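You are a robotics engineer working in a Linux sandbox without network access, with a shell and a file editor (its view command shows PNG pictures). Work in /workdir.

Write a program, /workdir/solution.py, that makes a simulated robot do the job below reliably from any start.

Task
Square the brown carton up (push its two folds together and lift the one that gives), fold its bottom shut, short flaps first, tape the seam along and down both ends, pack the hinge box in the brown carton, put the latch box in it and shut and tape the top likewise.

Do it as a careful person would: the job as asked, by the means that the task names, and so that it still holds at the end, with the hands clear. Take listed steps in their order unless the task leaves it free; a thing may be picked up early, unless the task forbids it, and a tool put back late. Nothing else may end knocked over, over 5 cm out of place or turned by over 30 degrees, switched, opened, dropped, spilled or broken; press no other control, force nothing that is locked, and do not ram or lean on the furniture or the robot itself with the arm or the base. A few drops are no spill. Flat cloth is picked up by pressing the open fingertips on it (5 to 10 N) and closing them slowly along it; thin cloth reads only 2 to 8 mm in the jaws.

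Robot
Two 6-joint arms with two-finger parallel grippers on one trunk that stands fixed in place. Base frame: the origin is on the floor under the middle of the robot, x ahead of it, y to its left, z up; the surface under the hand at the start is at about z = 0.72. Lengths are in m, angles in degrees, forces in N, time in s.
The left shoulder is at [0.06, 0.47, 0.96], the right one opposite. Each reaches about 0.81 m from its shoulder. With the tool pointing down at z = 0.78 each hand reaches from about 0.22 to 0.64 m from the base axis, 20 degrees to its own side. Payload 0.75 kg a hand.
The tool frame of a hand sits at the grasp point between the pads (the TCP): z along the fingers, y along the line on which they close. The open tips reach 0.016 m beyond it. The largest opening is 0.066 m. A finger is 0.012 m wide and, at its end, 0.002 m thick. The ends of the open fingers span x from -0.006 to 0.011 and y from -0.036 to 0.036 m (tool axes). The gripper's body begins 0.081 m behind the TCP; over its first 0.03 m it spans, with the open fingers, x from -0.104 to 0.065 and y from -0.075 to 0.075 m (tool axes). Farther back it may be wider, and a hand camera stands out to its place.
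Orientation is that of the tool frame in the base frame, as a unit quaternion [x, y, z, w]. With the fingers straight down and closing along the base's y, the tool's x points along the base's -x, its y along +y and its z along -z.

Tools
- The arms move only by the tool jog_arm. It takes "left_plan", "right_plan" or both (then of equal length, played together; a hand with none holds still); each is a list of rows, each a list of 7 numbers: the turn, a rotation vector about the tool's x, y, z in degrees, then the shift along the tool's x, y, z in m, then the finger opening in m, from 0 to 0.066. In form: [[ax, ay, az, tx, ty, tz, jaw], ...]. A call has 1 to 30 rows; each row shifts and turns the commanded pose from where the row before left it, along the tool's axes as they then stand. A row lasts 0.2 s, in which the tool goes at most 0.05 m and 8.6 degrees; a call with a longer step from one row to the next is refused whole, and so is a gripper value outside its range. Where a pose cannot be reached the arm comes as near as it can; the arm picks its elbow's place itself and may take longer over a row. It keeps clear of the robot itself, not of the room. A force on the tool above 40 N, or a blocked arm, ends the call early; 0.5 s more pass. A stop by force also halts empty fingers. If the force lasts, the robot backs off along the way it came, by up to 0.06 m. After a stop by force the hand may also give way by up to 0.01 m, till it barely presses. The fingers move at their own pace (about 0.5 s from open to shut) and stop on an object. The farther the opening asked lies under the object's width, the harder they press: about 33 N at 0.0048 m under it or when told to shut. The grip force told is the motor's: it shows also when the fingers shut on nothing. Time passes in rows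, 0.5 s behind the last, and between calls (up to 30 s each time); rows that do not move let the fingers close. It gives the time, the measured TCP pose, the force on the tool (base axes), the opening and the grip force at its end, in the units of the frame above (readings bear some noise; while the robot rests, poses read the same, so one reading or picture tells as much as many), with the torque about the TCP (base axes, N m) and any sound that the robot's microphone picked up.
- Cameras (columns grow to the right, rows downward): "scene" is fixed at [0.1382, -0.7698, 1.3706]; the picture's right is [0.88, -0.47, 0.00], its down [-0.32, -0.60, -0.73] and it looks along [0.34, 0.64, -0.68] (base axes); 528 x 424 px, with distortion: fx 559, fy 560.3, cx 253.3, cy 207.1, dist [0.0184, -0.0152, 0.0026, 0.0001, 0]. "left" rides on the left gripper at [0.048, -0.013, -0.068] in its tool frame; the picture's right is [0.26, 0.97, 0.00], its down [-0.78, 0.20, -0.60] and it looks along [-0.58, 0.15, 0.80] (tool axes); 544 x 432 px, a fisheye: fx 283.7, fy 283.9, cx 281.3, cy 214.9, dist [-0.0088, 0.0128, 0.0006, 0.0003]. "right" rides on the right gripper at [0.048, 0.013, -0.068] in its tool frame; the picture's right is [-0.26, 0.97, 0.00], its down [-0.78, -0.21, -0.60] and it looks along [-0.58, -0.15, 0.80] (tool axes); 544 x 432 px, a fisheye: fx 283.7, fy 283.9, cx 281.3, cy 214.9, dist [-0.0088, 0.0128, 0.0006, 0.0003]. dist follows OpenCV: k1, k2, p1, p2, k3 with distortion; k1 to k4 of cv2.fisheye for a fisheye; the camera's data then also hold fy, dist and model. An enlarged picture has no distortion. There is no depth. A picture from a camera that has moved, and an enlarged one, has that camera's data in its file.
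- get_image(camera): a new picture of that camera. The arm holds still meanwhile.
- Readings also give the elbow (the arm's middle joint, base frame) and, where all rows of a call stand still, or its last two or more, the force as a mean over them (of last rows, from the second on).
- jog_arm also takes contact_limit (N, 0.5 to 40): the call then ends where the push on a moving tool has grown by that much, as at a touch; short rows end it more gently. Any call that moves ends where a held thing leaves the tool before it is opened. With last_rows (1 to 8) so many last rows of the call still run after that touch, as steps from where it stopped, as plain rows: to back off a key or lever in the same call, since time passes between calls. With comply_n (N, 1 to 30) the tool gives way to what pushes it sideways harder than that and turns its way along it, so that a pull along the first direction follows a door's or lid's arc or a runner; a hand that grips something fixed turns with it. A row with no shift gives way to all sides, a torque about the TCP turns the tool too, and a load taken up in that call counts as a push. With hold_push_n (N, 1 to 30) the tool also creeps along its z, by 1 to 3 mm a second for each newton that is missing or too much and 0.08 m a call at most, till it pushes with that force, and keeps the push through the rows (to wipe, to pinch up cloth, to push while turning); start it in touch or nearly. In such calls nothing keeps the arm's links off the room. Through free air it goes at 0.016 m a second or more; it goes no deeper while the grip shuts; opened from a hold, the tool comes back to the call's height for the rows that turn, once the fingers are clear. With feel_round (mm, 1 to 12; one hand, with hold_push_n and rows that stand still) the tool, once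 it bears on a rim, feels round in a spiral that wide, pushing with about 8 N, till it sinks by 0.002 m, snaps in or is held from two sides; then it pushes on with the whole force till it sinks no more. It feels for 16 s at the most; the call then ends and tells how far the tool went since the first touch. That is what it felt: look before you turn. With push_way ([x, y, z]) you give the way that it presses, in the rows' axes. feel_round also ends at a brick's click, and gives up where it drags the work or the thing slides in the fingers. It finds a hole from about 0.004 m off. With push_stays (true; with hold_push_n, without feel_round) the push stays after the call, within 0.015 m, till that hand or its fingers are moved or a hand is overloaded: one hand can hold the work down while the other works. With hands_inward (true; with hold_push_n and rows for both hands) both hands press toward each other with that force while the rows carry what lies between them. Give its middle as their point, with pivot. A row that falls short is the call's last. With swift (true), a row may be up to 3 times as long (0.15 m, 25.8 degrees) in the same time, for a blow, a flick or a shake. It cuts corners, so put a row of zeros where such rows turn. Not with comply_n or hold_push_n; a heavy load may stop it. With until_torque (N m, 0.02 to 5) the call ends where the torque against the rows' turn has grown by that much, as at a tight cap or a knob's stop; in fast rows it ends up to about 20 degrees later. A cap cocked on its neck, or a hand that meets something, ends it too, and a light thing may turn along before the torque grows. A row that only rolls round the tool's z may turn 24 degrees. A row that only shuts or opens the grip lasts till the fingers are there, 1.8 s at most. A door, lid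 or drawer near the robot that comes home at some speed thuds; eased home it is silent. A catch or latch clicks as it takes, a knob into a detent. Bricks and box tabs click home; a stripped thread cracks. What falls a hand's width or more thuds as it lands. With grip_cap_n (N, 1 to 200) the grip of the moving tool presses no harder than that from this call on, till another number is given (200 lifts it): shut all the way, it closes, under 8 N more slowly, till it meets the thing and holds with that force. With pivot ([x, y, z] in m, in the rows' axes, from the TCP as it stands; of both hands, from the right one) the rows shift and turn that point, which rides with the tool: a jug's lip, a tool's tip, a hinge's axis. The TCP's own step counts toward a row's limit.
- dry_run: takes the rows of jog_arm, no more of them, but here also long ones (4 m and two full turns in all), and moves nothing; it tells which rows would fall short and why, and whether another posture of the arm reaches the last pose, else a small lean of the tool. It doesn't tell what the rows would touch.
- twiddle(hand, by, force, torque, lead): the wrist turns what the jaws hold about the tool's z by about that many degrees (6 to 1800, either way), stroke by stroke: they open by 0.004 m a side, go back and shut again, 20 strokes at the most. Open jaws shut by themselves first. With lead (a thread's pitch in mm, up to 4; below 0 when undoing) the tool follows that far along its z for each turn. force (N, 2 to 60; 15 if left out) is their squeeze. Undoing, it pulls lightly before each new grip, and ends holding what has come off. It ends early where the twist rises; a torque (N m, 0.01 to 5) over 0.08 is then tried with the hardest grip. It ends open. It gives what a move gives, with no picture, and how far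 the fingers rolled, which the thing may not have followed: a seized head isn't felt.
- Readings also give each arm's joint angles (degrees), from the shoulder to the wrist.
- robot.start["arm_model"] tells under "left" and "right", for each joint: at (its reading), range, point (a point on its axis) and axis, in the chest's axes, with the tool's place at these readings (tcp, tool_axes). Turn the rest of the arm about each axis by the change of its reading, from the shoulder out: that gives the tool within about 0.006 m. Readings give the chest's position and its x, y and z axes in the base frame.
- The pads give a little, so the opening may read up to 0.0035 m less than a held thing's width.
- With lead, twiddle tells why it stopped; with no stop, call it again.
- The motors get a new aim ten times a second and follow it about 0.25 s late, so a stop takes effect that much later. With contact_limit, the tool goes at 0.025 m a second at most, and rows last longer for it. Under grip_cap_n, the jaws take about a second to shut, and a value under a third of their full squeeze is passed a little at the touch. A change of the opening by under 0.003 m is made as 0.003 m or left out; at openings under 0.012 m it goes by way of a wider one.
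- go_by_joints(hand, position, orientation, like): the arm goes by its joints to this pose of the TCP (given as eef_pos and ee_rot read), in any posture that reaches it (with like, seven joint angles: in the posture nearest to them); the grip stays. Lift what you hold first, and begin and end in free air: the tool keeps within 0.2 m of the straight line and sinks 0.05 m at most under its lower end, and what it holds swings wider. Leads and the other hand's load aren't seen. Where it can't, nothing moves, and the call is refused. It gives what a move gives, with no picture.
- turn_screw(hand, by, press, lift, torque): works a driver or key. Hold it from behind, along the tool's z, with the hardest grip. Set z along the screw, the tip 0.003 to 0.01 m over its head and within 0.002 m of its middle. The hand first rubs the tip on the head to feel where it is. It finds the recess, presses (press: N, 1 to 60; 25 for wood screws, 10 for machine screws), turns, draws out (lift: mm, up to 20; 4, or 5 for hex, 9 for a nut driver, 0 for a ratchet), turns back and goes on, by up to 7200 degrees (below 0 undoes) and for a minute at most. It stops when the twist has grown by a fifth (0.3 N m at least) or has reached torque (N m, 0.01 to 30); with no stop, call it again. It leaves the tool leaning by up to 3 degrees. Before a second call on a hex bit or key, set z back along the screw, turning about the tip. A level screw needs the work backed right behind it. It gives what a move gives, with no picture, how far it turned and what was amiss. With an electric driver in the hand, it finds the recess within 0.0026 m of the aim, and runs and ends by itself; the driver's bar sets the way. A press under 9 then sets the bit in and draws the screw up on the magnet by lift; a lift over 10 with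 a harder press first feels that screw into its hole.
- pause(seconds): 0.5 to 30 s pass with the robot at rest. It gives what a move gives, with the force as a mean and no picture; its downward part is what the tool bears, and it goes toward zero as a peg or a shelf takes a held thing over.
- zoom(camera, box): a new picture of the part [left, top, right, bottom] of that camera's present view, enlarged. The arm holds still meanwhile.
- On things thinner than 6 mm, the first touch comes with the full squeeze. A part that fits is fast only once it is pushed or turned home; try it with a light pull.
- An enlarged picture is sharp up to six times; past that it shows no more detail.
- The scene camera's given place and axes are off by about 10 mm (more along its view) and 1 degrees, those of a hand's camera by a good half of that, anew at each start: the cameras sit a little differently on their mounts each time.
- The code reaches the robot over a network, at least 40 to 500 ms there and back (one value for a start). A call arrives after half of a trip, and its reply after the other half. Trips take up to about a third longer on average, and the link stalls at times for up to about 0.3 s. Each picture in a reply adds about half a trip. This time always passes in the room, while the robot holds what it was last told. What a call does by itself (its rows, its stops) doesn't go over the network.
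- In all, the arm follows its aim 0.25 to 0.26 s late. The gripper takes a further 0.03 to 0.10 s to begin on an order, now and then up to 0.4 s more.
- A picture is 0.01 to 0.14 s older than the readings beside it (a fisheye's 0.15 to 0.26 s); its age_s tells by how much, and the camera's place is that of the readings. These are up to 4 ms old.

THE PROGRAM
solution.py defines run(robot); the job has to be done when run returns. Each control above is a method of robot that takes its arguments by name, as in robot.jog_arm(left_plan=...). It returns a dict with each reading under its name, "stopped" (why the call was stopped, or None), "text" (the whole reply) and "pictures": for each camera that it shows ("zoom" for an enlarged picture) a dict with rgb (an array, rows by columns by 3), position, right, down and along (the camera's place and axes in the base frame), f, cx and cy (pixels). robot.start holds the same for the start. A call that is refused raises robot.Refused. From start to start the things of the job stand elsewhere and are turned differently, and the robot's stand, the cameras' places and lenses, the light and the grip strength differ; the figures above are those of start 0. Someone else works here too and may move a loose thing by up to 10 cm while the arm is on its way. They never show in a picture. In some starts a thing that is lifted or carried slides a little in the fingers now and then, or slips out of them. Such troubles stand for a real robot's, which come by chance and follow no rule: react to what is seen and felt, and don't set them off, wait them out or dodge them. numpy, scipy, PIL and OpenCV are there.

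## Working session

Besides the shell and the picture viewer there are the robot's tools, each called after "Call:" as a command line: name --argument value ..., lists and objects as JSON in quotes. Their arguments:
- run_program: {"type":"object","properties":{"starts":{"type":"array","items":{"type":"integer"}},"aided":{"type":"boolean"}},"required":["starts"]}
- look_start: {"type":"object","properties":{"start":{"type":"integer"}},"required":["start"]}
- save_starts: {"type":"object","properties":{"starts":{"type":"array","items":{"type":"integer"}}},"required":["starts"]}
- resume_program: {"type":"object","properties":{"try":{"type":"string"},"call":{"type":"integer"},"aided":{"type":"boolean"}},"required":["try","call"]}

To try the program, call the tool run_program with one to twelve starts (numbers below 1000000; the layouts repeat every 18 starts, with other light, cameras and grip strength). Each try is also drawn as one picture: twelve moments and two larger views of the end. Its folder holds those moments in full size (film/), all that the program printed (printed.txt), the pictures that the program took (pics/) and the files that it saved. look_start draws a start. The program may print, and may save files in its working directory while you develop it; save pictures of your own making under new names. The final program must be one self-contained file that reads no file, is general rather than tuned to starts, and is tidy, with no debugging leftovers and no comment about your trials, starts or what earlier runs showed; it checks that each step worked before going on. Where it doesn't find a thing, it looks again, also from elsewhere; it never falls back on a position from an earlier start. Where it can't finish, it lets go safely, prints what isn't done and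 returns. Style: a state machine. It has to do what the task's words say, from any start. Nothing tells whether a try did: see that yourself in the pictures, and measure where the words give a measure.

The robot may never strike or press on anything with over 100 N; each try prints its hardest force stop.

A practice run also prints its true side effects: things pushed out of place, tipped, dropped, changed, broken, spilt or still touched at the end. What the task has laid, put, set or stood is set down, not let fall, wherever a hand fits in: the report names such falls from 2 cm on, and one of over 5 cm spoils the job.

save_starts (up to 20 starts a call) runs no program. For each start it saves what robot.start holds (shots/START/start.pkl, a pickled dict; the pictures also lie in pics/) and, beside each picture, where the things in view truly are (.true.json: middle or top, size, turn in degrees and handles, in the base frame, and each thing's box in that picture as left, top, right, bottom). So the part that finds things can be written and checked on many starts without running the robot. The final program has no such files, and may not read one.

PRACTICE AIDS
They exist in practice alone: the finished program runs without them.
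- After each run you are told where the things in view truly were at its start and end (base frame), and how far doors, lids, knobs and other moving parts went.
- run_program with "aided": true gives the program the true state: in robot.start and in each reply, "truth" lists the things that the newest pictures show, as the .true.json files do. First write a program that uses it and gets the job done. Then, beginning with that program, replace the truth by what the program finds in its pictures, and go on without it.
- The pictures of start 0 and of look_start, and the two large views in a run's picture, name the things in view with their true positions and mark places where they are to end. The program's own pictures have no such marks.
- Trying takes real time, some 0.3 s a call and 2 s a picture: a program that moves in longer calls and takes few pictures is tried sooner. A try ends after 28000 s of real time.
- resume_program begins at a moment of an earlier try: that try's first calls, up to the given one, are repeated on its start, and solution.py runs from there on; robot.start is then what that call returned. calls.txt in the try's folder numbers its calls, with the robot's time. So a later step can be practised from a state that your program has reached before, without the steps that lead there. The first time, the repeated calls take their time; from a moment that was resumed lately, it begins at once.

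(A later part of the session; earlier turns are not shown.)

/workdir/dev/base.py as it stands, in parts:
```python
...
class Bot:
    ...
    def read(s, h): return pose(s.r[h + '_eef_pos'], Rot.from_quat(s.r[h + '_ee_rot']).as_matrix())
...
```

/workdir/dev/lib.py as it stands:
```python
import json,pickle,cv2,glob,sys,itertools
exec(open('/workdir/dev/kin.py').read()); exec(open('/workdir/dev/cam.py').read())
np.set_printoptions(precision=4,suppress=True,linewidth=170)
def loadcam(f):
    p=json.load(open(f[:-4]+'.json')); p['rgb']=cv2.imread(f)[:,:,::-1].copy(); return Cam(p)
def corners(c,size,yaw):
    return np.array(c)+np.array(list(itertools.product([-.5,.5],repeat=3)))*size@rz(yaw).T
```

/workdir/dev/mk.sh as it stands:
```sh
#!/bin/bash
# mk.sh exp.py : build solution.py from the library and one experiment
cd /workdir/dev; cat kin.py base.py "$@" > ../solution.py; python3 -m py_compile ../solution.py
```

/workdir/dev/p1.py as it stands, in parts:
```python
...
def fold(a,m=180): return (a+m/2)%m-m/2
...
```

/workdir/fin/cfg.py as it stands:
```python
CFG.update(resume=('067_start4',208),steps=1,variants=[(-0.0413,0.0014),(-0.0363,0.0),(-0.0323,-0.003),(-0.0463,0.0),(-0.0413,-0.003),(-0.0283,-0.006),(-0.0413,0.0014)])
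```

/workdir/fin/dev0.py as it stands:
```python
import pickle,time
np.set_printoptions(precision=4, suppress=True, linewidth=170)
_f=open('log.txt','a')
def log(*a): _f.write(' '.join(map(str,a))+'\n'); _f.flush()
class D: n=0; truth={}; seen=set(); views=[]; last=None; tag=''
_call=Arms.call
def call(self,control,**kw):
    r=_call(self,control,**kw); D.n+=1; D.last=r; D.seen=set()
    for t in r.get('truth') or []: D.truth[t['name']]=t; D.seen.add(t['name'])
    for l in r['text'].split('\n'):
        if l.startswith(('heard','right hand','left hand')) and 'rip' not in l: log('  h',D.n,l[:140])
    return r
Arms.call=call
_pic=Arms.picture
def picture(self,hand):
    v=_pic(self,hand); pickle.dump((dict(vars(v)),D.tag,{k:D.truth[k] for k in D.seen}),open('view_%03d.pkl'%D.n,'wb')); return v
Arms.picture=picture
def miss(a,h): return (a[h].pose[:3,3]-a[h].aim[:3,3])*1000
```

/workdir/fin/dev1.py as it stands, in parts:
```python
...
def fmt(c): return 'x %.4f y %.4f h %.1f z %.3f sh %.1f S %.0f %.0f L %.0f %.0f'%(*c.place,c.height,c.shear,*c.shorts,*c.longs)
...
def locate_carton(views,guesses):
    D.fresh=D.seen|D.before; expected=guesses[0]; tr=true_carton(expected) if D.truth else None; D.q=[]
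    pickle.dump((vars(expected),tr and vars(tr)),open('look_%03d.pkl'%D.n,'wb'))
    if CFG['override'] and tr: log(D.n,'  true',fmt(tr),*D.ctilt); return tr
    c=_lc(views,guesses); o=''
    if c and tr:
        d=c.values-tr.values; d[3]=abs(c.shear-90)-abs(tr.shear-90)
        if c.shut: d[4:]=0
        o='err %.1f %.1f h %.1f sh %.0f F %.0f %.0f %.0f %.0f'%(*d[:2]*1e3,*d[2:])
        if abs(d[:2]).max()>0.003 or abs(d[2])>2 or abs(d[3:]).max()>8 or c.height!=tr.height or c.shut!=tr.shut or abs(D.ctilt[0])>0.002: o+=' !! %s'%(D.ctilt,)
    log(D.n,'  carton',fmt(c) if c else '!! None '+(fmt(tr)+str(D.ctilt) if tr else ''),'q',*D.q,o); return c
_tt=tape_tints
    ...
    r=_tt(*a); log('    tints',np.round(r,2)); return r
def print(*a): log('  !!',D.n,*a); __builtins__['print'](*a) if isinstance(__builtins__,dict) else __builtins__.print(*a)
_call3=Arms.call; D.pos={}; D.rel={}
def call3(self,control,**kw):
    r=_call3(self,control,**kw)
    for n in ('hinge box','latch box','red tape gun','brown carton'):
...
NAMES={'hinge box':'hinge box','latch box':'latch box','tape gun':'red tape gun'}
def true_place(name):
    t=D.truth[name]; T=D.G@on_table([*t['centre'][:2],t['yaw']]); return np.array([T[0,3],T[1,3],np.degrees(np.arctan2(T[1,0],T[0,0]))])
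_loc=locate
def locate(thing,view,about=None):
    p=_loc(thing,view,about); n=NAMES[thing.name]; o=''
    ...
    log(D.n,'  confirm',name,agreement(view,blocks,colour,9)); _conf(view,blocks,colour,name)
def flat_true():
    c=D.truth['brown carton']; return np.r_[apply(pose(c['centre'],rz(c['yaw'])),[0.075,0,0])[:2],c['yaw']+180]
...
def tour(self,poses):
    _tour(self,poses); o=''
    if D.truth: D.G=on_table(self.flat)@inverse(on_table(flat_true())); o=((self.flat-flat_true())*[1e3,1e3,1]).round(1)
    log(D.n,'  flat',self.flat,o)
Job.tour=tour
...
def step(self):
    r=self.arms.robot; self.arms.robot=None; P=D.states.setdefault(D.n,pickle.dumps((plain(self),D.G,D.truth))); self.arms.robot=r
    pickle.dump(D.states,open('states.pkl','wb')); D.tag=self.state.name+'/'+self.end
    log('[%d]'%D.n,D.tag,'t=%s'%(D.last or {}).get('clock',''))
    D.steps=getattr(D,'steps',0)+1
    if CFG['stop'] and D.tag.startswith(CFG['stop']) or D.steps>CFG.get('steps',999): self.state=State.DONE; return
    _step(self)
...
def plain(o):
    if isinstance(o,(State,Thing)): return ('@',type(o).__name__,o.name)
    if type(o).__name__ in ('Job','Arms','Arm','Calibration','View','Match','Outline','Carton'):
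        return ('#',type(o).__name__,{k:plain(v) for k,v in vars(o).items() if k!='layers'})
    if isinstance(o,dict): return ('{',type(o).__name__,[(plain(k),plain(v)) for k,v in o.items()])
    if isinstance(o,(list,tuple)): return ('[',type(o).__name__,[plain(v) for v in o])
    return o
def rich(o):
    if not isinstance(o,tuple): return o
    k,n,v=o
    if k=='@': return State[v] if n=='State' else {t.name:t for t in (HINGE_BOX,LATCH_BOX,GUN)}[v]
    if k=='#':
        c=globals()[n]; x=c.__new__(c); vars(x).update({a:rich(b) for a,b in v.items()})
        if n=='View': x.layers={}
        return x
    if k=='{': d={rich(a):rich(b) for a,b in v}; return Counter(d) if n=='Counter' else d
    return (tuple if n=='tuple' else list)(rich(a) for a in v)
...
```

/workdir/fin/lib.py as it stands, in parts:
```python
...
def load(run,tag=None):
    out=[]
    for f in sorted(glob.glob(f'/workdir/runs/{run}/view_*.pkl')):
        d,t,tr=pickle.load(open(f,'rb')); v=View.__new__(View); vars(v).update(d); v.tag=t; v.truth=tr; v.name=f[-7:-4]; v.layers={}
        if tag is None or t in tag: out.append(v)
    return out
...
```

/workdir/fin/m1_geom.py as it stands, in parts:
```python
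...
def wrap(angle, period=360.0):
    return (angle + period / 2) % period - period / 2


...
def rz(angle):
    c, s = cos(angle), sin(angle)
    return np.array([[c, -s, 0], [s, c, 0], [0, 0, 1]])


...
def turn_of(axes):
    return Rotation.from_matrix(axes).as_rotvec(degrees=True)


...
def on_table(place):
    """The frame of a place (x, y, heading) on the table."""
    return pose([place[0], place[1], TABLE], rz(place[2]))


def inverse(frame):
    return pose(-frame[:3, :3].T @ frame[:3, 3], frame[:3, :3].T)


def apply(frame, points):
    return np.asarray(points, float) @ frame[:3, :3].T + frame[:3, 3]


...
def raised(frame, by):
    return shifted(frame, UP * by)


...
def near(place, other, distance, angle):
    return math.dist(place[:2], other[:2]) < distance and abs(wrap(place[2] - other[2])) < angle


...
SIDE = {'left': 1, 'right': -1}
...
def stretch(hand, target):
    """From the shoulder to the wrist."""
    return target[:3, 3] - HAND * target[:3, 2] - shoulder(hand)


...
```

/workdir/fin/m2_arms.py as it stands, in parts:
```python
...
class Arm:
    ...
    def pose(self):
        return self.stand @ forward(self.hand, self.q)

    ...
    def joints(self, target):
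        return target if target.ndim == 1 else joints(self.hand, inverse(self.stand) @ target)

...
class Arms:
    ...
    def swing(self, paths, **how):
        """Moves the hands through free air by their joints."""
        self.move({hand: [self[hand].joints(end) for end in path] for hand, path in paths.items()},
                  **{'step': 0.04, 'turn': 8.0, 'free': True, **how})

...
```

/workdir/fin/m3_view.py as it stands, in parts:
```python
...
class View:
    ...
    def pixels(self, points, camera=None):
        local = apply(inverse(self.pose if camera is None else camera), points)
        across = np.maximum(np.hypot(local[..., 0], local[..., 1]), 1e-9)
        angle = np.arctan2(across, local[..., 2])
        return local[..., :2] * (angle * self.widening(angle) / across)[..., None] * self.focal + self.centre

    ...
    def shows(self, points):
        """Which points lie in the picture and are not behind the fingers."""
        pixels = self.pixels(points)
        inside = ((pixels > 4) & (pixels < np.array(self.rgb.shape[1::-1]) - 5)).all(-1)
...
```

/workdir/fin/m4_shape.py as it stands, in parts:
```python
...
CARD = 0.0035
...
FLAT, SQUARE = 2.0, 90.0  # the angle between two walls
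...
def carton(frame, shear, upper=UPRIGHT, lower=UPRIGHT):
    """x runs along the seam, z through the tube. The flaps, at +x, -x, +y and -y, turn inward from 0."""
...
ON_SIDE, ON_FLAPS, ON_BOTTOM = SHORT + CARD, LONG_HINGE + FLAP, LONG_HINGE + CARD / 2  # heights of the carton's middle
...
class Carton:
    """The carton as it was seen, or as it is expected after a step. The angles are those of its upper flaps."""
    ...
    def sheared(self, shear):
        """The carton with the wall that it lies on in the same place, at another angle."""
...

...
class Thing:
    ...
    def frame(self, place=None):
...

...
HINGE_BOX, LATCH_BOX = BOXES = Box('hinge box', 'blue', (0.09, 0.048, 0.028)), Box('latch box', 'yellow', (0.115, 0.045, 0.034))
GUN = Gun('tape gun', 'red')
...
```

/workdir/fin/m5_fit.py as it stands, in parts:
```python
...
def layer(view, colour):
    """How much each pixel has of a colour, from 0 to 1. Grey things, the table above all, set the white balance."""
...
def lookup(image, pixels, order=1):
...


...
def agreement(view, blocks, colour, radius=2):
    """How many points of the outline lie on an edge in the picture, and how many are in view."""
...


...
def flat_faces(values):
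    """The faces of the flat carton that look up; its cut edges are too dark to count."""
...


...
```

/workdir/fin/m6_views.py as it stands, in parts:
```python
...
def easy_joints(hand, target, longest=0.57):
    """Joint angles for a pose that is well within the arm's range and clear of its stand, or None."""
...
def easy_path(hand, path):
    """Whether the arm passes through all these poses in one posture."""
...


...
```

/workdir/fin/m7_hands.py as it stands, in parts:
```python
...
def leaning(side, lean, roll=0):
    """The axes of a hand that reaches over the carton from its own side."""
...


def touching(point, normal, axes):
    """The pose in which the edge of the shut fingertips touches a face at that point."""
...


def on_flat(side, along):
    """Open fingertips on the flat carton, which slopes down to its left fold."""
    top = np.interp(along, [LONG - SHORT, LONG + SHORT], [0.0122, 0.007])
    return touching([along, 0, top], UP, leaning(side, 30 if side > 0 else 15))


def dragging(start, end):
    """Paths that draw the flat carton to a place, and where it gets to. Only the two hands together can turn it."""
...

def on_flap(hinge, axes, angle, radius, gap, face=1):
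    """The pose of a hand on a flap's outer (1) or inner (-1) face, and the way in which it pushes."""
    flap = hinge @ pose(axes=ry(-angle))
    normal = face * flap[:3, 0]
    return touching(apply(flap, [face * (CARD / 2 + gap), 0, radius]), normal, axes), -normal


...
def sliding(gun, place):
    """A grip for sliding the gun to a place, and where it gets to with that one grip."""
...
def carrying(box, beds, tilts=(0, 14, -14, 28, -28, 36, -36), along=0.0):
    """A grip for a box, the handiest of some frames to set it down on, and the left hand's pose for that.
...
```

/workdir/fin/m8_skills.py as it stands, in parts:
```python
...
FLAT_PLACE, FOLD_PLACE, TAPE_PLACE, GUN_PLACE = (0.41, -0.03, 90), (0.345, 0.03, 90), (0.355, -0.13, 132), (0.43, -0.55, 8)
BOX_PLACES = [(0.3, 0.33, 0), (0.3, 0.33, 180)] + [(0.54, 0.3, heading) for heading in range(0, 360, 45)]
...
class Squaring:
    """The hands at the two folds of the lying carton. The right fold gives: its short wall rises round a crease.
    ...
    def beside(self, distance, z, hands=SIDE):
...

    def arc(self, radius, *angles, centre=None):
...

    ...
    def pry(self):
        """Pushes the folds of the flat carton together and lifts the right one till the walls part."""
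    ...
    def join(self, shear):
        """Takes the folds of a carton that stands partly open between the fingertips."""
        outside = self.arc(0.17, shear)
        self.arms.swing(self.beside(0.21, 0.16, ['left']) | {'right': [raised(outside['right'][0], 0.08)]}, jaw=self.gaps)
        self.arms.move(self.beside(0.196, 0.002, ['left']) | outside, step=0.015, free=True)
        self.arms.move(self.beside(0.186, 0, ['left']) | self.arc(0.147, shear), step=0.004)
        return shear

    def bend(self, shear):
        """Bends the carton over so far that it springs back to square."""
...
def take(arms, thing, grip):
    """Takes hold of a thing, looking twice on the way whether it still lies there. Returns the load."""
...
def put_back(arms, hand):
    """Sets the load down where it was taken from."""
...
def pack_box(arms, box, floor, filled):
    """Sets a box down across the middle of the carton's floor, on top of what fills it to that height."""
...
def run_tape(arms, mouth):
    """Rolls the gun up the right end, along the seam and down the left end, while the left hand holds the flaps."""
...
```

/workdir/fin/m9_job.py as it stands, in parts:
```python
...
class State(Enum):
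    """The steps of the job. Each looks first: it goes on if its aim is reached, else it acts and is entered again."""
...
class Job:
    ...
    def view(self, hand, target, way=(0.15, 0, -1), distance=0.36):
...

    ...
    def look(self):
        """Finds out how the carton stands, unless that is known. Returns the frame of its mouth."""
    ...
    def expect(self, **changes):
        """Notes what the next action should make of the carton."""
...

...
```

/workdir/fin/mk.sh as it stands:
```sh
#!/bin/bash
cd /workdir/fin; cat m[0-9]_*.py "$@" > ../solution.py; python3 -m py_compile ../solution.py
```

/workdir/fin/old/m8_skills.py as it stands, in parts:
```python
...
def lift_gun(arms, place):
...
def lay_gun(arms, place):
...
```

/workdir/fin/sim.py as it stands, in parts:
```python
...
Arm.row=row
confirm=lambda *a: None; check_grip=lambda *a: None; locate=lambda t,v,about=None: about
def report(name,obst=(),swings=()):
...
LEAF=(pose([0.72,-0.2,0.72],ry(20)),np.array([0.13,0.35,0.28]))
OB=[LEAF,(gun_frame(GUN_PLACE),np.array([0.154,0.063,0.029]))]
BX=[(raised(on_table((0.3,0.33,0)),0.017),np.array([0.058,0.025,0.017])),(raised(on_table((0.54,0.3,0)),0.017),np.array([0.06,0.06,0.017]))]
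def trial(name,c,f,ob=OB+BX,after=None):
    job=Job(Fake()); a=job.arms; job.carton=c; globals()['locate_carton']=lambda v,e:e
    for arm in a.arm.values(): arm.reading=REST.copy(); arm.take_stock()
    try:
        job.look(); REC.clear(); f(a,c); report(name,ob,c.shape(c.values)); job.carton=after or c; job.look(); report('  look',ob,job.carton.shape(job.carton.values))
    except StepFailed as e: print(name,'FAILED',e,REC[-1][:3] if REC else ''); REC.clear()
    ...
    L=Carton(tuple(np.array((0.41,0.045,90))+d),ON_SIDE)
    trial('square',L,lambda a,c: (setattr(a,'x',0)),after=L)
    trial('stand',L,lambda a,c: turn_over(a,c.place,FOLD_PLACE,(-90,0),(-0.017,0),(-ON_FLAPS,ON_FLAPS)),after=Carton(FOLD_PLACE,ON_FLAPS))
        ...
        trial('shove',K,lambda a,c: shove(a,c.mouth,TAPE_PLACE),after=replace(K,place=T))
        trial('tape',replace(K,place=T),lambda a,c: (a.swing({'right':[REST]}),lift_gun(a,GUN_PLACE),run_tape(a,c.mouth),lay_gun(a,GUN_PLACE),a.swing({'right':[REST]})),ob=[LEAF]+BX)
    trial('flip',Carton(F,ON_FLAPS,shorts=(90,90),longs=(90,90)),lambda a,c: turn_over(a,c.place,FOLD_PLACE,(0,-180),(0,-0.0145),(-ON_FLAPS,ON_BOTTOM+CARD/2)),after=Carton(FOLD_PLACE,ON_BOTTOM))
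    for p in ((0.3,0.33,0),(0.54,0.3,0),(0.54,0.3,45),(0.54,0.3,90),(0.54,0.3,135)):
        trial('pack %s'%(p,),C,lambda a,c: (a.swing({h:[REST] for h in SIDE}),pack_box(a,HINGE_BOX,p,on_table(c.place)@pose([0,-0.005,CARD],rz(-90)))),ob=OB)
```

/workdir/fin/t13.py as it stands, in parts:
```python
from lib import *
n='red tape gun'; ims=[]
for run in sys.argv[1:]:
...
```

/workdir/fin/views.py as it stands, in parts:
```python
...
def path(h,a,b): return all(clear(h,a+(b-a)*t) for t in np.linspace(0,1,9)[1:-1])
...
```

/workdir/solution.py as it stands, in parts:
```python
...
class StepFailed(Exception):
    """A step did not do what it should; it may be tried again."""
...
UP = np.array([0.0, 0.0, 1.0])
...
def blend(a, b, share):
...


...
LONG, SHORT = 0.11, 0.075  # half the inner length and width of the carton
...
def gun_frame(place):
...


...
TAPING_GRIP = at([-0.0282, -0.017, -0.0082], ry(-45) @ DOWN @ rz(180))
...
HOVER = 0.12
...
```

```bash
cd /workdir/fin; python3 - <<'EOF'
def sub(f,a,b):
    s=open(f).read(); assert s.count(a)==1,(f,a,s.count(a)); open(f,'w').write(s.replace(a,b))
f='m8_skills.py'
sub(f,"""self.arms.swing(self.beside(0.21, 0.16, ['left']) | {'right': [raised(outside['right'][0], 0.08)]}, jaw=self.gaps)""","""self.arms.swing({**self.beside(0.21, 0.16), 'right': [raised(outside['right'][0], 0.08)]}, jaw=self.gaps)""")
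sub(f,"""self.beside(0.196, 0.002, ['left']) | outside,""","""{**self.beside(0.196, 0.002), **outside},""")
sub(f,"""self.beside(0.186, 0, ['left']) | self.arc(0.147, shear),""","""{**self.beside(0.186, 0), **self.arc(0.147, shear)},""")
f='dev1.py'
s=open(f).read()
i=s.index('_loc=locate\n'); j=s.index('def flat_true')
s=s[:i]+'''def errs(p,full=False):
    n=NAMES[p.name]
    if n not in D.seen: return 'unseen'
    t=true_place(n); e=np.r_[(np.array(p.place)-t)[:2]*1e3,wrap(p.place[2]-t[2],360 if p==GUN else 180)]
    bad=abs(e[:2]).max()>5 or abs(e[2])>4 or D.truth[n]['tilt']>5
    return 'err %.1f %.1f %.1f'%tuple(e)+(' !! true %s z %.3f tilt %s tipped %s'%(t.round(3),D.truth[n]['centre'][2],D.truth[n]['tilt'],p.tipped) if bad else '')
def tru(thing):
    n=NAMES[thing.name]; return 'true %s z %.3f tilt %s'%(true_place(n).round(3),D.truth[n]['centre'][2],D.truth[n]['tilt']) if n in D.seen else 'unseen'
_loc=locate
def locate(thing,view):
    p=_loc(thing,view); log(D.n,'  locate',thing.name,*((np.round(p.place,3),errs(p)) if p else ('None',tru(thing)))); return p
_set=settled
def settled(*a):
    r=_set(*a); D.sq='%.2f %.2f'%r[1:]; return r
_la=locate_again
def locate_again(thing,view,reach):
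    try: p=_la(thing,view,reach)
    except StepFailed: log(D.n,'   again FAILED',D.sq,np.round(thing.place,3),tru(thing)); raise
    log(D.n,'   again',D.sq,errs(p)); return p
_lh=locate_held
def locate_held(thing,view,grip):
    g=_lh(thing,view,grip); d=inverse(g)@grip; n=NAMES[thing.name]
    log(D.n,'   in hand: centre',(inverse(g)[:3,3]*1e3).round(1),'turn %.1f'%turn_of(d[:3,:3])[1],'true centre',(apply(inverse(view.tool)@D.G,np.array(D.truth[n]['centre']))*1e3).round(1) if n in D.seen else ''); return g
_si=shows_inside
def shows_inside(view,mouth,box):
    P=apply(mouth,[(x,y,-0.02) for x in np.arange(-0.104,0.105,0.002) for y in np.arange(-0.07,0.071,0.002)]); P=P[view.shows(P)]
    log(D.n,'  inside',box.name,*['%s %.1f'%(c,lookup(layer(view,'pure '+c),view.pixels(P)).sum()*0.04) for c in ('blue','yellow')],'of %.0f'%(len(P)*0.04),*[(apply(inverse(mouth)@D.G,np.array(D.truth[b.name]['centre']))*1e3).round() for b in BOXES if b.name in D.seen])
    return _si(view,mouth,box)
_conf=check_flat
def check_flat(view,place):
    log(D.n,'  check flat',agreement(view,flat_faces(place),'card',9)); _conf(view,place)
'''+s[j:]
s=s.replace("D.G=on_table(self.flat)@inverse(on_table(flat_true())); o=((self.flat-flat_true())*[1e3,1e3,1]).round(1)","D.G=on_table(self.carton.place)@inverse(on_table(flat_true())); o=((self.carton.place-flat_true())*[1e3,1e3,1]).round(1)").replace("log(D.n,'  flat',self.flat,o)","log(D.n,'  flat',np.array(self.carton.place),o)")
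s=s.replace("self.state=State.DONE","self.state=State.FINISHED")
s=s.replace("""def print(*a): log('  !!',D.n,*a); __b""","""def print(*a):
    import sys
    if sys.exc_info()[0] not in (None,StepFailed): log(traceback.format_exc()[-900:])
    log('  !!',D.n,*a); __b""")
s=s.replace("isinstance(o,(State,Thing))","isinstance(o,State)").replace("'Outline','Carton')","'Outline','Carton','Box','Gun','Load')")
s=s.replace("if k=='@': return State[v] if n=='State' else {t.name:t for t in (HINGE_BOX,LATCH_BOX,GUN)}[v]","if k=='@': return State[v]")
s=s.replace("log(D.n,'  carton',fmt(c)","log(D.n,'  carton',fmt(c)")
s+='''
_lf=locate_flat
def locate_flat(view,expected):
    p=_lf(view,expected); o=''
    if D.truth: T=D.G@on_table(flat_true()); o='err %.1f %.1f %.1f'%(*((p[:2]-T[:2,3])*1e3),wrap(p[2]-np.degrees(np.arctan2(T[1,0],T[0,0]))))
    log(D.n,'  flat',np.round(p,3),'expected',np.round(expected,3),o); return p
'''
open(f,'w').write(s)
f='sim.py'
s=open(f).read()
s=s.replace("confirm=lambda *a: None; check_grip=lambda *a: None; locate=lambda t,v,about=None: about","check_flat=lambda *a: None; locate_again=lambda t,v,r: t; locate_held=lambda t,v,g: g\n_take=take\ndef take(a,t,g): a[t.hand].gap=t.width; return _take(a,t,g)")
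s=s.replace("gun_frame(GUN_PLACE)","GUN.frame(GUN_PLACE)")
s=s.replace("lift_gun(a,GUN_PLACE),run_tape(a,c.mouth),lay_gun(a,GUN_PLACE)","take(a,replace(GUN,place=GUN_PLACE),TAPING_GRIP),run_tape(a,c.mouth),put_back(a,'right')")
s=s.replace("pack_box(a,HINGE_BOX,p,on_table(c.place)@pose([0,-0.005,CARD],rz(-90)))","pack_box(a,replace(HINGE_BOX,place=p),raised(on_table(c.place),CARD),0)")
s=s.replace("trial('square',L,lambda a,c: (setattr(a,'x',0)),after=L)","F0=Carton(tuple(np.array(FLAT_PLACE)+d),ON_SIDE,FLAT); trial('square',F0,lambda a,c: (h:=Squaring(a,c,0.0125),h.bend(h.pry())),after=L)\n    trial('join',F0.sheared(40),lambda a,c: (h:=Squaring(a,c,0.0125),h.bend(h.join(40))),after=L)")
s=s.replace("job.carton=c; globals()['locate_carton']=lambda v,e:e","job.carton=c; job.expect(); globals()['locate_carton']=lambda v,e:e[0]").replace("job.carton=after or c; job.look()","job.carton=after or c; job.expect(); job.look()")
open(f,'w').write(s)
EOF
export OMP_NUM_THREADS=1 OPENBLAS_NUM_THREADS=1; python3 sim.py "(0,0,0)" | grep -v look | cut -c1-130 | awk 'NR<=14 || /tape|FAIL|pack/ {print; getline; print; getline; print}' | head -70
```

```text
square
    l reach 0.461 pry:1216 | limit 28 pry:1225 | q5 36 | clear 0.028 pry:1220 | swing 0.154 pry:1216
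    r reach 0.509 bend:1251 | limit 27 bend:1251 | q5 39 | clear 0.084 pry:1220 | swing 0.151 pry:1216
join
    l reach 0.456 join:1240 | limit 28 join:1242 | q5 37 | clear 0.029 join:1242 | swing 0.132 join:1240
    r reach 0.514 bend:1251 | limit 26 bend:1251 | q5 39 | clear 0.115 join:1242 | swing 0.083 join:1240
stand
    l reach 0.453 clamp:1268 | limit 43 clamp:1271 | q5 39 | clear 0.090 clamp:1269 | swing 0.097 clamp:1268
    r reach 0.481 clamp:1268 | limit 17 clamp:1271 | q5 62 | clear 0.091 clamp:1270 | swing 0.066 clamp:1268
spread
    l reach 0.545 spread_longs:1308 | limit 33 spread_longs:1308 | q5 55 | clear 0.141 spread_longs:1308 | swing 0.045 spread_long
    r reach 0.517 spread_longs:1306 | limit 40 spread_longs:1308 | q5 41 | clear 0.111 spread_longs:1308 | swing 0.045 spread_long
shorts
    l reach 0.441 fold_shorts:1316 | limit 44 fold_shorts:1316 | q5 40 | clear 0.140 fold_shorts:1319 | swing 0.069 fold_shorts:13
    r reach 0.470 fold_shorts:1319 | limit 41 fold_shorts:1319 | q5 41 | clear 0.140 fold_shorts:1319 | swing 0.069 fold_shorts:13
tape
    l reach 0.550 run_tape:1456 | limit 26 run_tape:1446 | q5 32 | clear 0.092 run_tape:1447 | swing -0.002 run_tape:1456
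    r reach 0.539 run_tape:1459 | limit 21 <lambda>:53 | q5 27 | clear 0.038 take:1354 | swing 0.116 <lambda>:53
tape
    l reach 0.539 run_tape:1456 | limit 20 run_tape:1466 | q5 24 | clear 0.049 run_tape:1447 | swing -0.002 run_tape:1456
    r reach 0.523 run_tape:1459 | limit 26 <lambda>:53 | q5 22 | clear 0.038 take:1354 | swing 0.143 <lambda>:53
pack (0.3, 0.33, 0)
    l reach 0.543 let_go:1370 | limit 13 take:1358 | q5 39 | clear 0.046 take:1358 | swing 0.042 pack_box:1412
    r reach 0.426 <lambda>:56 | limit 49 <lambda>:56 | q5 70 | clear 0.213 <lambda>:56 | swing 0.140 <lambda>:56
pack (0.54, 0.3, 0)
    l reach 0.543 let_go:1370 | limit 22 lower_box:1393 | q5 36 | clear 0.094 take:1358 | swing 0.050 pack_box:1412
    r reach 0.426 <lambda>:56 | limit 49 <lambda>:56 | q5 70 | clear 0.213 <lambda>:56 | swing 0.140 <lambda>:56
pack (0.54, 0.3, 45)
    l reach 0.543 let_go:1370 | limit 22 lower_box:1393 | q5 48 | clear 0.089 take:1358 | swing 0.049 pack_box:1412
    r reach 0.426 <lambda>:56 | limit 49 <lambda>:56 | q5 70 | clear 0.213 <lambda>:56 | swing 0.140 <lambda>:56
pack (0.54, 0.3, 90)
    l reach 0.549 pack_box:1411 | limit 19 take:1358 | q5 49 | clear 0.089 take:1358 | swing 0.047 pack_box:1412
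    r reach 0.426 <lambda>:56 | limit 49 <lambda>:56 | q5 70 | clear 0.213 <lambda>:56 | swing 0.140 <lambda>:56
pack (0.54, 0.3, 135)
    l reach 0.543 let_go:1370 | limit 22 lower_box:1393 | q5 37 | clear 0.079 take:1358 | swing 0.047 pack_box:1412
    r reach 0.426 <lambda>:56 | limit 49 <lambda>:56 | q5 70 | clear 0.213 <lambda>:56 | swing 0.140 <lambda>:56
```

```bash
cd /workdir/fin; export OMP_NUM_THREADS=1 OPENBLAS_NUM_THREADS=1; ls ../shots/0 ../shots/0/pics; cat > t14.py <<'EOF'
from lib import *
for n in range(18):
    t={}
    for f in glob.glob(f'/workdir/shots/{n}/pics/*.true.json')+glob.glob(f'/workdir/shots/{n}/*.true.json'):
        d=json.load(open(f)); d=d if isinstance(d,list) else d.get('things',d)
        for x in d: t[x['name']]=x
    F=flat_true(t); F[2]=wrap(F[2]); o='%d flat %s'%(n,F.round(2))
    try:
        for i in range(3):
            turn=np.clip(wrap(FLAT_PLACE[2]-F[2]),-40,40); p,e=dragging(tuple(F),(*FLAT_PLACE[:2],F[2]+turn)); o+=' '+''.join(h[0] for h in p); F=np.array(e)
            if near(F,FLAT_PLACE,0.01,2): break
    except StepFailed as e: o+=' !!'+str(e)
    g=t['red tape gun']; G=replace(GUN,place=(*g['centre'][:2],g['yaw'])); o+=' gun %s'%np.round(G.place,2)
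    try: gr,e=sliding(G,GUN_PLACE); o+=' flip%d'%(gr[0,0]>0); gr,e=sliding(e,G.place); o+='%d'%(gr[0,0]>0)
    except StepFailed as e: o+=' !!'+str(e)
    for b in BOXES:
        x=t.get(b.name)
        if not x: o+=' unseen'; continue
        B=replace(b,place=(*x['centre'][:2],x['yaw']))
        try: gr,bed,put=carrying(B,[on_table(p) for p in BOX_PLACES]); o+=' %s(%.2f %.2f)'%(b.name[0],*B.place[:2])
        except StepFailed as e: o+=' !!'+str(e)
    print(o)
EOF
python3 t14.py
```

```text
../shots/0:
pics
start.pkl

../shots/0/pics:
000_left.json
000_left.png
000_left.true.json
000_right.json
000_right.png
000_right.true.json
000_scene.json
000_scene.png
000_scene.true.jsonTraceback (most recent call last):
  File "/workdir/fin/t14.py", line 13, in <module>
    g=t['red tape gun']; G=replace(GUN,place=(*g['centre'][:2],g['yaw'])); o+=' gun %s'%np.round(G.place,2)
      ~^^^^^^^^^^^^^^^^
KeyError: 'red tape gun'
```

```bash
cd /workdir/fin; export OMP_NUM_THREADS=1 OPENBLAS_NUM_THREADS=1; python3 - <<'EOF'
s=open('t14.py').read()
s=s.replace("""    g=t['red tape gun']; G""","""    g=t.get('red tape gun',{'centre':(0.4,-0.6),'yaw':0}); G""")
open('t14.py','w').write(s)
EOF
python3 t14.py
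```

```text
0 flat [ 0.32 -0.21 90.  ] lr gun [ 0.4 -0.6  0. ] flip00 h(0.39 0.20) l(0.44 0.10)
1 flat [ 0.45 -0.21 85.  ] r lr gun [ 0.38 -0.47 16.  ] flip00 h(0.26 0.11) l(0.46 0.14)
2 flat [  0.45  -0.14 117.  ] r r r gun [ 0.5 -0.4  3. ] flip00 h(0.29 0.15) l(0.49 0.17)
3 flat [ 0.42 -0.28 98.  ] r lr gun [ 0.42 -0.61 -9.  ] flip00 h(0.35 0.05) l(0.49 0.14)
4 flat [ 0.32 -0.21 90.  ] lr gun [ 0.4 -0.6  0. ] flip00 h(0.29 0.21) l(0.48 0.16)
5 flat [ 0.37 -0.21 90.  ] lr gun [ 0.4  -0.56 10.  ] flip00 h(0.29 0.06) l(0.28 0.20)
6 flat [ 0.42 -0.26 90.  ] r gun [ 0.45 -0.61 10.  ] flip00 h(0.41 0.12) l(0.56 0.01)Traceback (most recent call last):
  File "/workdir/fin/t14.py", line 7, in <module>
    F=flat_true(t); F[2]=wrap(F[2]); o='%d flat %s'%(n,F.round(2))
  File "/workdir/fin/lib.py", line 22, in flat_true
    c=t['brown carton']; return np.r_[apply(pose(c['centre'],rz(c['yaw'])),[0.075,0,0])[:2],c['yaw']+180]
      ~^^^^^^^^^^^^^^^^
KeyError: 'brown carton'
```

```bash
cd /workdir/fin; export OMP_NUM_THREADS=1 OPENBLAS_NUM_THREADS=1; cat > /tmp/t.py <<'EOF'
import sys; sys.path.insert(0,'/workdir/fin')
from lib import *
for h0 in (50,64,75,90,105,117,130):
    o='%d'%h0
    for hand,al in (('left',0.1),('right',-0.1)):
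        for up in (0,HOVER):
            p=raised(on_table((0.41,-0.03,h0))@on_flat(SIDE[hand],al),up); o+=' | %s %.3f %s'%(hand[0],np.linalg.norm(stretch(hand,p)),joints(hand,p).round().astype(int)[3:])
    print(o)
for n in range(18):
    t={}
    for f in glob.glob(f'/workdir/shots/{n}/pics/*.true.json'):
        d=json.load(open(f)); d=d if isinstance(d,list) else d.get('things',d)
        for x in d: t[x['name']]=x
    print(n,[k for k in ('brown carton','red tape gun','hinge box','latch box') if k not in t],end='; ')
EOF
python3 /tmp/t.py; ls ../shots
```

```text
50 | l 0.593 [31 79 78] | l 0.597 [30 91 85] | r 0.404 [  -1   24 -177] | r 0.417 [  -1   42 -177]
64 | l 0.542 [35 59 81] | l 0.546 [32 70 89] | r 0.410 [ 10  25 154] | r 0.422 [  6  43 159]
75 | l 0.503 [40 47 85] | l 0.508 [33 58 95] | r 0.422 [ 16  29 134] | r 0.434 [ 11  47 141]
90 | l 0.456 [47 32 92] | l 0.461 [ 34  44 108] | r 0.450 [ 19  37 114] | r 0.461 [ 15  53 121]
105 | l 0.421 [ 53  18 102] | l 0.427 [ 28  32 129] | r 0.485 [19 47 98] | r 0.496 [ 16  62 104]
117 | l 0.405 [ 44   9 126] | l 0.411 [ 15  25 156] | r 0.517 [18 55 88] | r 0.527 [16 70 93]
130 | l 0.404 [ -34    7 -139] | l 0.409 [ -10   24 -165] | r 0.553 [16 66 78] | r 0.562 [15 80 82]
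0 ['red tape gun']; 1 []; 2 []; 3 []; 4 ['red tape gun']; 5 []; 6 []; 7 ['brown carton', 'red tape gun']; 8 ['red tape gun']; 9 ['red tape gun']; 10 ['red tape gun']; 11 []; 12 []; 13 []; 14 []; 15 ['red tape gun']; 16 ['red tape gun']; 17 ['red tape gun']; 0
1
10
11
12
13
14
15
16
17
2
3
4
5
6
7
8
9
```

```bash
cd /workdir/fin; export OMP_NUM_THREADS=1 OPENBLAS_NUM_THREADS=1; python3 - <<'EOF'
def sub(f,a,b):
    s=open(f).read(); assert s.count(a)==1,(f,a,s.count(a)); open(f,'w').write(s.replace(a,b))
f='m7_hands.py'
s=open(f).read(); i=s.index('def on_flat'); j=s.index('def on_flap')
s=s[:i]+'''def on_flat(side, along, lean=15):
    """Open fingertips on the flat carton, which slopes down to its left fold."""
    top = np.interp(along, [LONG - SHORT, LONG + SHORT], [0.0122, 0.007])
    return touching([along, 0, top], UP, leaning(side, lean))


def dragging(start, end):
    """Paths that draw the flat carton to a place, and where it gets to. Only the two hands together can turn it."""
    choices = [(end, {'left': on_flat(1, 0.1, lean), 'right': on_flat(-1, -0.1)}) for lean in (20, 10, 32)]
    choices += [((*end[:2], start[2]), {'right': on_flat(-1, along)}) for along in (-0.02, -0.1)]
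    for place, holds in choices:
        frames = [blend(on_table(start), on_table(place), share) for share in np.linspace(0, 1, 9)]
        paths = {hand: [frame @ hold for frame in frames] for hand, hold in holds.items()}
        if all(easy_path(hand, [raised(path[0], HOVER), *path, raised(path[-1], HOVER)]) for hand, path in paths.items()):
            return paths, place
    raise StepFailed('the flat carton is out of reach')


'''+s[j:]
open(f,'w').write(s)
sub('t14.py',"    F=flat_true(t);","    if 'brown carton' not in t: continue\n    F=flat_true(t);")
EOF
python3 t14.py; echo "CFG.update()" > cfg.py; ./mk.sh dev0.py dev1.py; wc -l ../solution.py
```

```text
0 flat [ 0.32 -0.21 90.  ] lr gun [ 0.4 -0.6  0. ] flip00 h(0.39 0.20) l(0.44 0.10)
1 flat [ 0.45 -0.21 85.  ] r lr gun [ 0.38 -0.47 16.  ] flip00 h(0.26 0.11) l(0.46 0.14)
2 flat [  0.45  -0.14 117.  ] r r r gun [ 0.5 -0.4  3. ] flip00 h(0.29 0.15) l(0.49 0.17)
3 flat [ 0.42 -0.28 98.  ] r lr gun [ 0.42 -0.61 -9.  ] flip00 h(0.35 0.05) l(0.49 0.14)
4 flat [ 0.32 -0.21 90.  ] lr gun [ 0.4 -0.6  0. ] flip00 h(0.29 0.21) l(0.48 0.16)
5 flat [ 0.37 -0.21 90.  ] lr gun [ 0.4  -0.56 10.  ] flip00 h(0.29 0.06) l(0.28 0.20)
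6 flat [ 0.42 -0.26 90.  ] r gun [ 0.45 -0.61 10.  ] flip00 h(0.41 0.12) l(0.56 0.01)
8 flat [  0.45  -0.08 111.  ] lr gun [ 0.4 -0.6  0. ] flip00 h(0.32 0.32) l(0.42 0.20)
9 flat [  0.39  -0.22 103.  ] lr gun [ 0.4 -0.6  0. ] flip00 h(0.40 0.04) l(0.52 0.06)
10 flat [ 0.32 -0.13 99.  ] lr gun [ 0.4 -0.6  0. ] flip00 h(0.29 0.14) l(0.58 0.05)
11 flat [ 0.29 -0.13 99.  ] lr gun [ 0.38 -0.52 36.  ] flip00 h(0.23 0.20) l(0.40 0.18)
12 flat [  0.48  -0.3  108.  ] r lr gun [ 0.45 -0.62 22.  ] flip00 h(0.38 0.11) l(0.34 -0.03)
13 flat [ 0.43 -0.28 64.  ] r lr gun [ 0.37 -0.62 -2.  ] flip00 h(0.30 0.11) l(0.44 0.08)
14 flat [ 0.39 -0.2  94.  ] lr gun [ 0.5  -0.53 20.  ] flip00 h(0.33 0.21) l(0.46 0.12)
15 flat [ 0.48 -0.12 84.  ] r lr gun [ 0.4 -0.6  0. ] flip00 h(0.29 0.20) l(0.48 0.15)
16 flat [ 0.44 -0.14 86.  ] lr gun [ 0.4 -0.6  0. ] flip00 h(0.35 0.20) l(0.26 0.23)
17 flat [ 0.36 -0.06 68.  ] lr gun [ 0.4 -0.6  0. ] flip00 h(0.45 0.21) l(0.56 0.33)
1958 ../solution.py
```

```bash
cd /workdir/fin; export OMP_NUM_THREADS=1 OPENBLAS_NUM_THREADS=1; cat > /tmp/t.py <<'EOF'
import sys; sys.path.insert(0,'/workdir/fin')
from lib import *
for h0 in (90,105,117,130):
  for lean in (10,20):
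    o='%d %d'%(h0,lean)
    for hand,al in (('left',0.1),):
        for up in (0,HOVER):
            p=raised(on_table((0.41,-0.03,h0))@on_flat(SIDE[hand],al,lean),up); o+=' | %s %.3f %s %s'%(hand[0],np.linalg.norm(stretch(hand,p)),joints(hand,p).round().astype(int)[3:],easy_joints(hand,p,0.58) is not None)
    print(o)
print(dragging((0.41,-0.03,117),FLAT_PLACE)[0].keys())
print(dragging((0.45,-0.14,117),FLAT_PLACE)[1])
EOF
python3 /tmp/t.py
```

```text
90 10 | l 0.502 [ 10  47 130] True | l 0.513 [  8  62 133] True
90 20 | l 0.478 [ 25  37 115] True | l 0.486 [ 19  52 123] True
105 10 | l 0.482 [  7  41 150] True | l 0.492 [  5  57 152] True
105 20 | l 0.450 [ 20  28 136] True | l 0.459 [ 13  44 144] True
117 10 | l 0.472 [  3  39 168] False | l 0.483 [  2  55 169] False
117 20 | l 0.437 [ 10  23 160] True | l 0.447 [  6  40 165] False
130 10 | l 0.471 [  -2   39 -172] False | l 0.482 [  -1   55 -173] False
130 20 | l 0.436 [  -6   22 -168] False | l 0.445 [  -4   39 -170] False
dict_keys(['right'])
(0.41, -0.03, 117)
```

```bash
cd /workdir/fin; export OMP_NUM_THREADS=1 OPENBLAS_NUM_THREADS=1; sed -i 's/return touching(\[along, 0, top\], UP, leaning(side, lean))/return touching([along, 0, top], UP, leaning(side, lean, 180))/; s/for lean in (20, 10, 32)\]/for lean in (15, 30)]/' m7_hands.py; python3 t14.py | cut -c1-40; ./mk.sh dev0.py dev1.py
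```

```text
0 flat [ 0.32 -0.21 90.  ] lr gun [ 0.4 
1 flat [ 0.45 -0.21 85.  ] r lr gun [ 0.
2 flat [  0.45  -0.14 117.  ] lr gun [ 0
3 flat [ 0.42 -0.28 98.  ] r lr gun [ 0.
4 flat [ 0.32 -0.21 90.  ] lr gun [ 0.4 
5 flat [ 0.37 -0.21 90.  ] lr gun [ 0.4 
6 flat [ 0.42 -0.26 90.  ] r gun [ 0.45 
8 flat [  0.45  -0.08 111.  ] lr gun [ 0
9 flat [  0.39  -0.22 103.  ] lr gun [ 0
10 flat [ 0.32 -0.13 99.  ] lr gun [ 0.4
11 flat [ 0.29 -0.13 99.  ] lr gun [ 0.3
12 flat [  0.48  -0.3  108.  ] r lr gun 
13 flat [ 0.43 -0.28 64.  ] r lr gun [ 0
14 flat [ 0.39 -0.2  94.  ] lr gun [ 0.5
15 flat [ 0.48 -0.12 84.  ] r lr gun [ 0
16 flat [ 0.44 -0.14 86.  ] lr gun [ 0.4
17 flat [ 0.36 -0.06 68.  ] lr gun [ 0.4
```

```bash
cd /workdir/fin; echo "CFG.update(stop='STAND_UP')" > cfg.py
```

```text
(no output)
```

Call:
run_program --starts '[2,5]' --aided true

```text
start 2: the program ran to its end; ended at 334 s after 152 calls; force stops 0; side effects: none; picture: runs/076_start2/film.png
truly, at the start (base frame, m): brown carton middle [0.417, -0.069, 0.722], turned -63.0 degrees; hinge box middle [0.287, 0.151, 0.734], turned -122.0 degrees; brown carton inside top [0.382, -0.087, 0.798], turned -63.0 degrees; latch box middle [0.49, 0.174, 0.737], turned 62.0 degrees; brown carton back bottom flap middle [0.412, -0.241, 0.731], turned to 0.0 degrees (shut 90.0, open 0.0); brown carton back wall middle [0.486, -0.202, 0.731], turned to 178.0 degrees (shut 90.0, open 0.0); brown carton back top flap middle [0.561, -0.164, 0.731], turned to 0.0 degrees (shut 90.0, open 0.0); brown carton front bottom flap middle [0.343, -0.108, 0.722], turned to 0.0 degrees (shut 90.0, open 0.0); brown carton left bottom flap middle [0.33, -0.075, 0.728], turned to 0.0 degrees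 (shut 90.0, open 0.0); brown carton left wall middle [0.401, -0.038, 0.728], turned to 2.0 degrees (shut 90.0, open 0.0); red tape gun middle [0.501, -0.4, 0.749], turned 3.0 degrees; brown carton front top flap middle [0.492, -0.031, 0.722], turned to 0.0 degrees (shut 90.0, open 0.0); brown carton left top flap middle [0.472, -0.001, 0.728], turned to 0.0 degrees (shut 90.0, open 0.0); leaflet middle [0.733, -0.05, 0.853], turned -82.0 degrees
truly, at the end (base frame, m): brown carton middle [0.416, 0.028, 0.722], turned -90.0 degrees; hinge box middle [0.298, 0.328, 0.734], turned 180.0 degrees; latch box middle [0.54, 0.296, 0.737], turned 90.0 degrees; brown carton back wall middle [0.416, 0.024, 0.875], turned to 91.7 degrees (shut 90.0, open 0.0); brown carton right wall middle [0.416, -0.086, 0.799], turned to 88.3 degrees (shut 90.0, open 0.0); brown carton back bottom flap middle [0.332, 0.024, 0.875], turned to 0.0 degrees (shut 90.0, open 0.0); brown carton back top flap middle [0.5, 0.023, 0.875], turned to 0.0 degrees (shut 90.0, open 0.0); brown carton right bottom flap middle [0.336, -0.086, 0.798], turned to 0.0 degrees (shut 90.0, open 0.0); brown carton right top flap middle [0.496, -0.086, 0.798], turned to 0.0 degrees (shut 90.0, open 0.0); brown carton left wall middle [0.416, 0.138, 0.799], turned to 88.3 degrees (shut 90.0, open 0.0); brown carton left bottom flap middle [0.336, 0.138, 0.799], turned to 0.0 degrees (shut 90.0, open 0.0); brown carton left top flap middle [0.496, 0.137, 0.799], turned to 0.0 degrees (shut 90.0, open 0.0); brown carton front bottom flap middle [0.332, 0.028, 0.722], turned to 0.2 degrees (shut 90.0, open 0.0); brown carton front top flap middle [0.5, 0.028, 0.722], turned to 0.1 degrees (shut 90.0, open 0.0);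 leaflet middle [0.733, -0.05, 0.853], turned -82.0 degrees
truly, parts that move: brown carton back bottom flap turns from 90 (shut) to 0 (open) degrees: 0 at the start, 0 to 0 on the way, 0 at the end; brown carton back wall turns from 90 (shut) to 0 (open) degrees: 178 at the start, 45 to 178 on the way, 91.7 at the end; brown carton back top flap turns from 90 (shut) to 0 (open) degrees: 0 at the start, 0 to 0 on the way, 0 at the end; brown carton front bottom flap turns from 90 (shut) to 0 (open) degrees: 0 at the start, 0 to 0.2 on the way, 0.2 at the end; brown carton left bottom flap turns from 90 (shut) to 0 (open) degrees: 0 at the start, 0 to 0 on the way, 0 at the end; brown carton left wall turns from 90 (shut) to 0 (open) degrees: 2 at the start, 2 to 135 on the way, 88.3 at the end; brown carton front top flap turns from 90 (shut) to 0 (open) degrees: 0 at the start, 0 to 0.1 on the way, 0.1 at the end; brown carton left top flap turns from 90 (shut) to 0 (open) degrees: 0 at the start, 0 to 0 on the way, 0 at the end

start 5: the program ran to its end; ended at 298 s after 158 calls; force stops 0; side effects: none; picture: runs/076_start5/film.png
truly, at the start (base frame, m): brown carton middle [0.37, -0.135, 0.722], turned -90.0 degrees; hinge box middle [0.294, 0.056, 0.734], turned -35.0 degrees; brown carton inside top [0.33, -0.135, 0.798], turned -90.0 degrees; latch box middle [0.285, 0.203, 0.737], turned -126.0 degrees; brown carton left wall middle [0.37, -0.1, 0.728], turned to 2.0 degrees (shut 90.0, open 0.0); brown carton left top flap middle [0.45, -0.1, 0.728], turned to 0.0 degrees (shut 90.0, open 0.0); brown carton left bottom flap middle [0.29, -0.1, 0.728], turned to 0.0 degrees (shut 90.0, open 0.0); brown carton back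 wall middle [0.37, -0.285, 0.731], turned to 178.0 degrees (shut 90.0, open 0.0); brown carton back bottom flap middle [0.286, -0.285, 0.731], turned to 0.0 degrees (shut 90.0, open 0.0); brown carton front top flap middle [0.454, -0.135, 0.722], turned to 0.0 degrees (shut 90.0, open 0.0); brown carton back top flap middle [0.454, -0.285, 0.731], turned to 0.0 degrees (shut 90.0, open 0.0); brown carton front bottom flap middle [0.286, -0.135, 0.722], turned to 0.0 degrees (shut 90.0, open 0.0); red tape gun middle [0.404, -0.556, 0.749], turned 10.0 degrees
truly, at the end (base frame, m): brown carton middle [0.411, 0.028, 0.722], turned -86.0 degrees; hinge box middle [0.541, 0.303, 0.734], turned 0.0 degrees; latch box middle [0.298, 0.333, 0.737], turned -180.0 degrees; brown carton back wall middle [0.412, 0.022, 0.875], turned to 92.4 degrees (shut 90.0, open 0.0); brown carton right wall middle [0.419, -0.087, 0.799], turned to 87.6 degrees (shut 90.0, open 0.0); brown carton back bottom flap middle [0.328, 0.016, 0.875], turned to 0.0 degrees (shut 90.0, open 0.0); brown carton right bottom flap middle [0.339, -0.092, 0.798], turned to 0.1 degrees (shut 90.0, open 0.0); brown carton left wall middle [0.404, 0.136, 0.799], turned to 87.6 degrees (shut 90.0, open 0.0); brown carton back top flap middle [0.496, 0.027, 0.875], turned to 0.0 degrees (shut 90.0, open 0.0); brown carton right top flap middle [0.499, -0.081, 0.798], turned to 0.1 degrees (shut 90.0, open 0.0); brown carton left bottom flap middle [0.324, 0.131, 0.799], turned to 0.0 degrees (shut 90.0, open 0.0); brown carton left top flap middle [0.484, 0.142, 0.799], turned to 0.0 degrees (shut 90.0, open 0.0); brown carton front bottom flap middle [0.328, 0.022, 0.722], turned to 0.0 degrees (shut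 90.0, open 0.0); leaflet middle [0.749, -0.21, 0.853], turned -90.0 degrees
truly, parts that move: brown carton left wall turns from 90 (shut) to 0 (open) degrees: 2 at the start, 2 to 135 on the way, 87.6 at the end; brown carton left top flap turns from 90 (shut) to 0 (open) degrees: 0 at the start, 0 to 0 on the way, 0 at the end; brown carton left bottom flap turns from 90 (shut) to 0 (open) degrees: 0 at the start, 0 to 0 on the way, 0 at the end; brown carton back wall turns from 90 (shut) to 0 (open) degrees: 178 at the start, 45 to 178 on the way, 92.4 at the end; brown carton back bottom flap turns from 90 (shut) to 0 (open) degrees: 0 at the start, 0 to 0 on the way, 0 at the end; brown carton front top flap turns from 90 (shut) to 0 (open) degrees: 0 at the start, 0 to 0.1 on the way, 0.1 at the end; brown carton back top flap turns from 90 (shut) to 0 (open) degrees: 0 at the start, 0 to 0 on the way, 0 at the end; brown carton front bottom flap turns from 90 (shut) to 0 (open) degrees: 0 at the start, 0 to 0 on the way, 0 at the end
```

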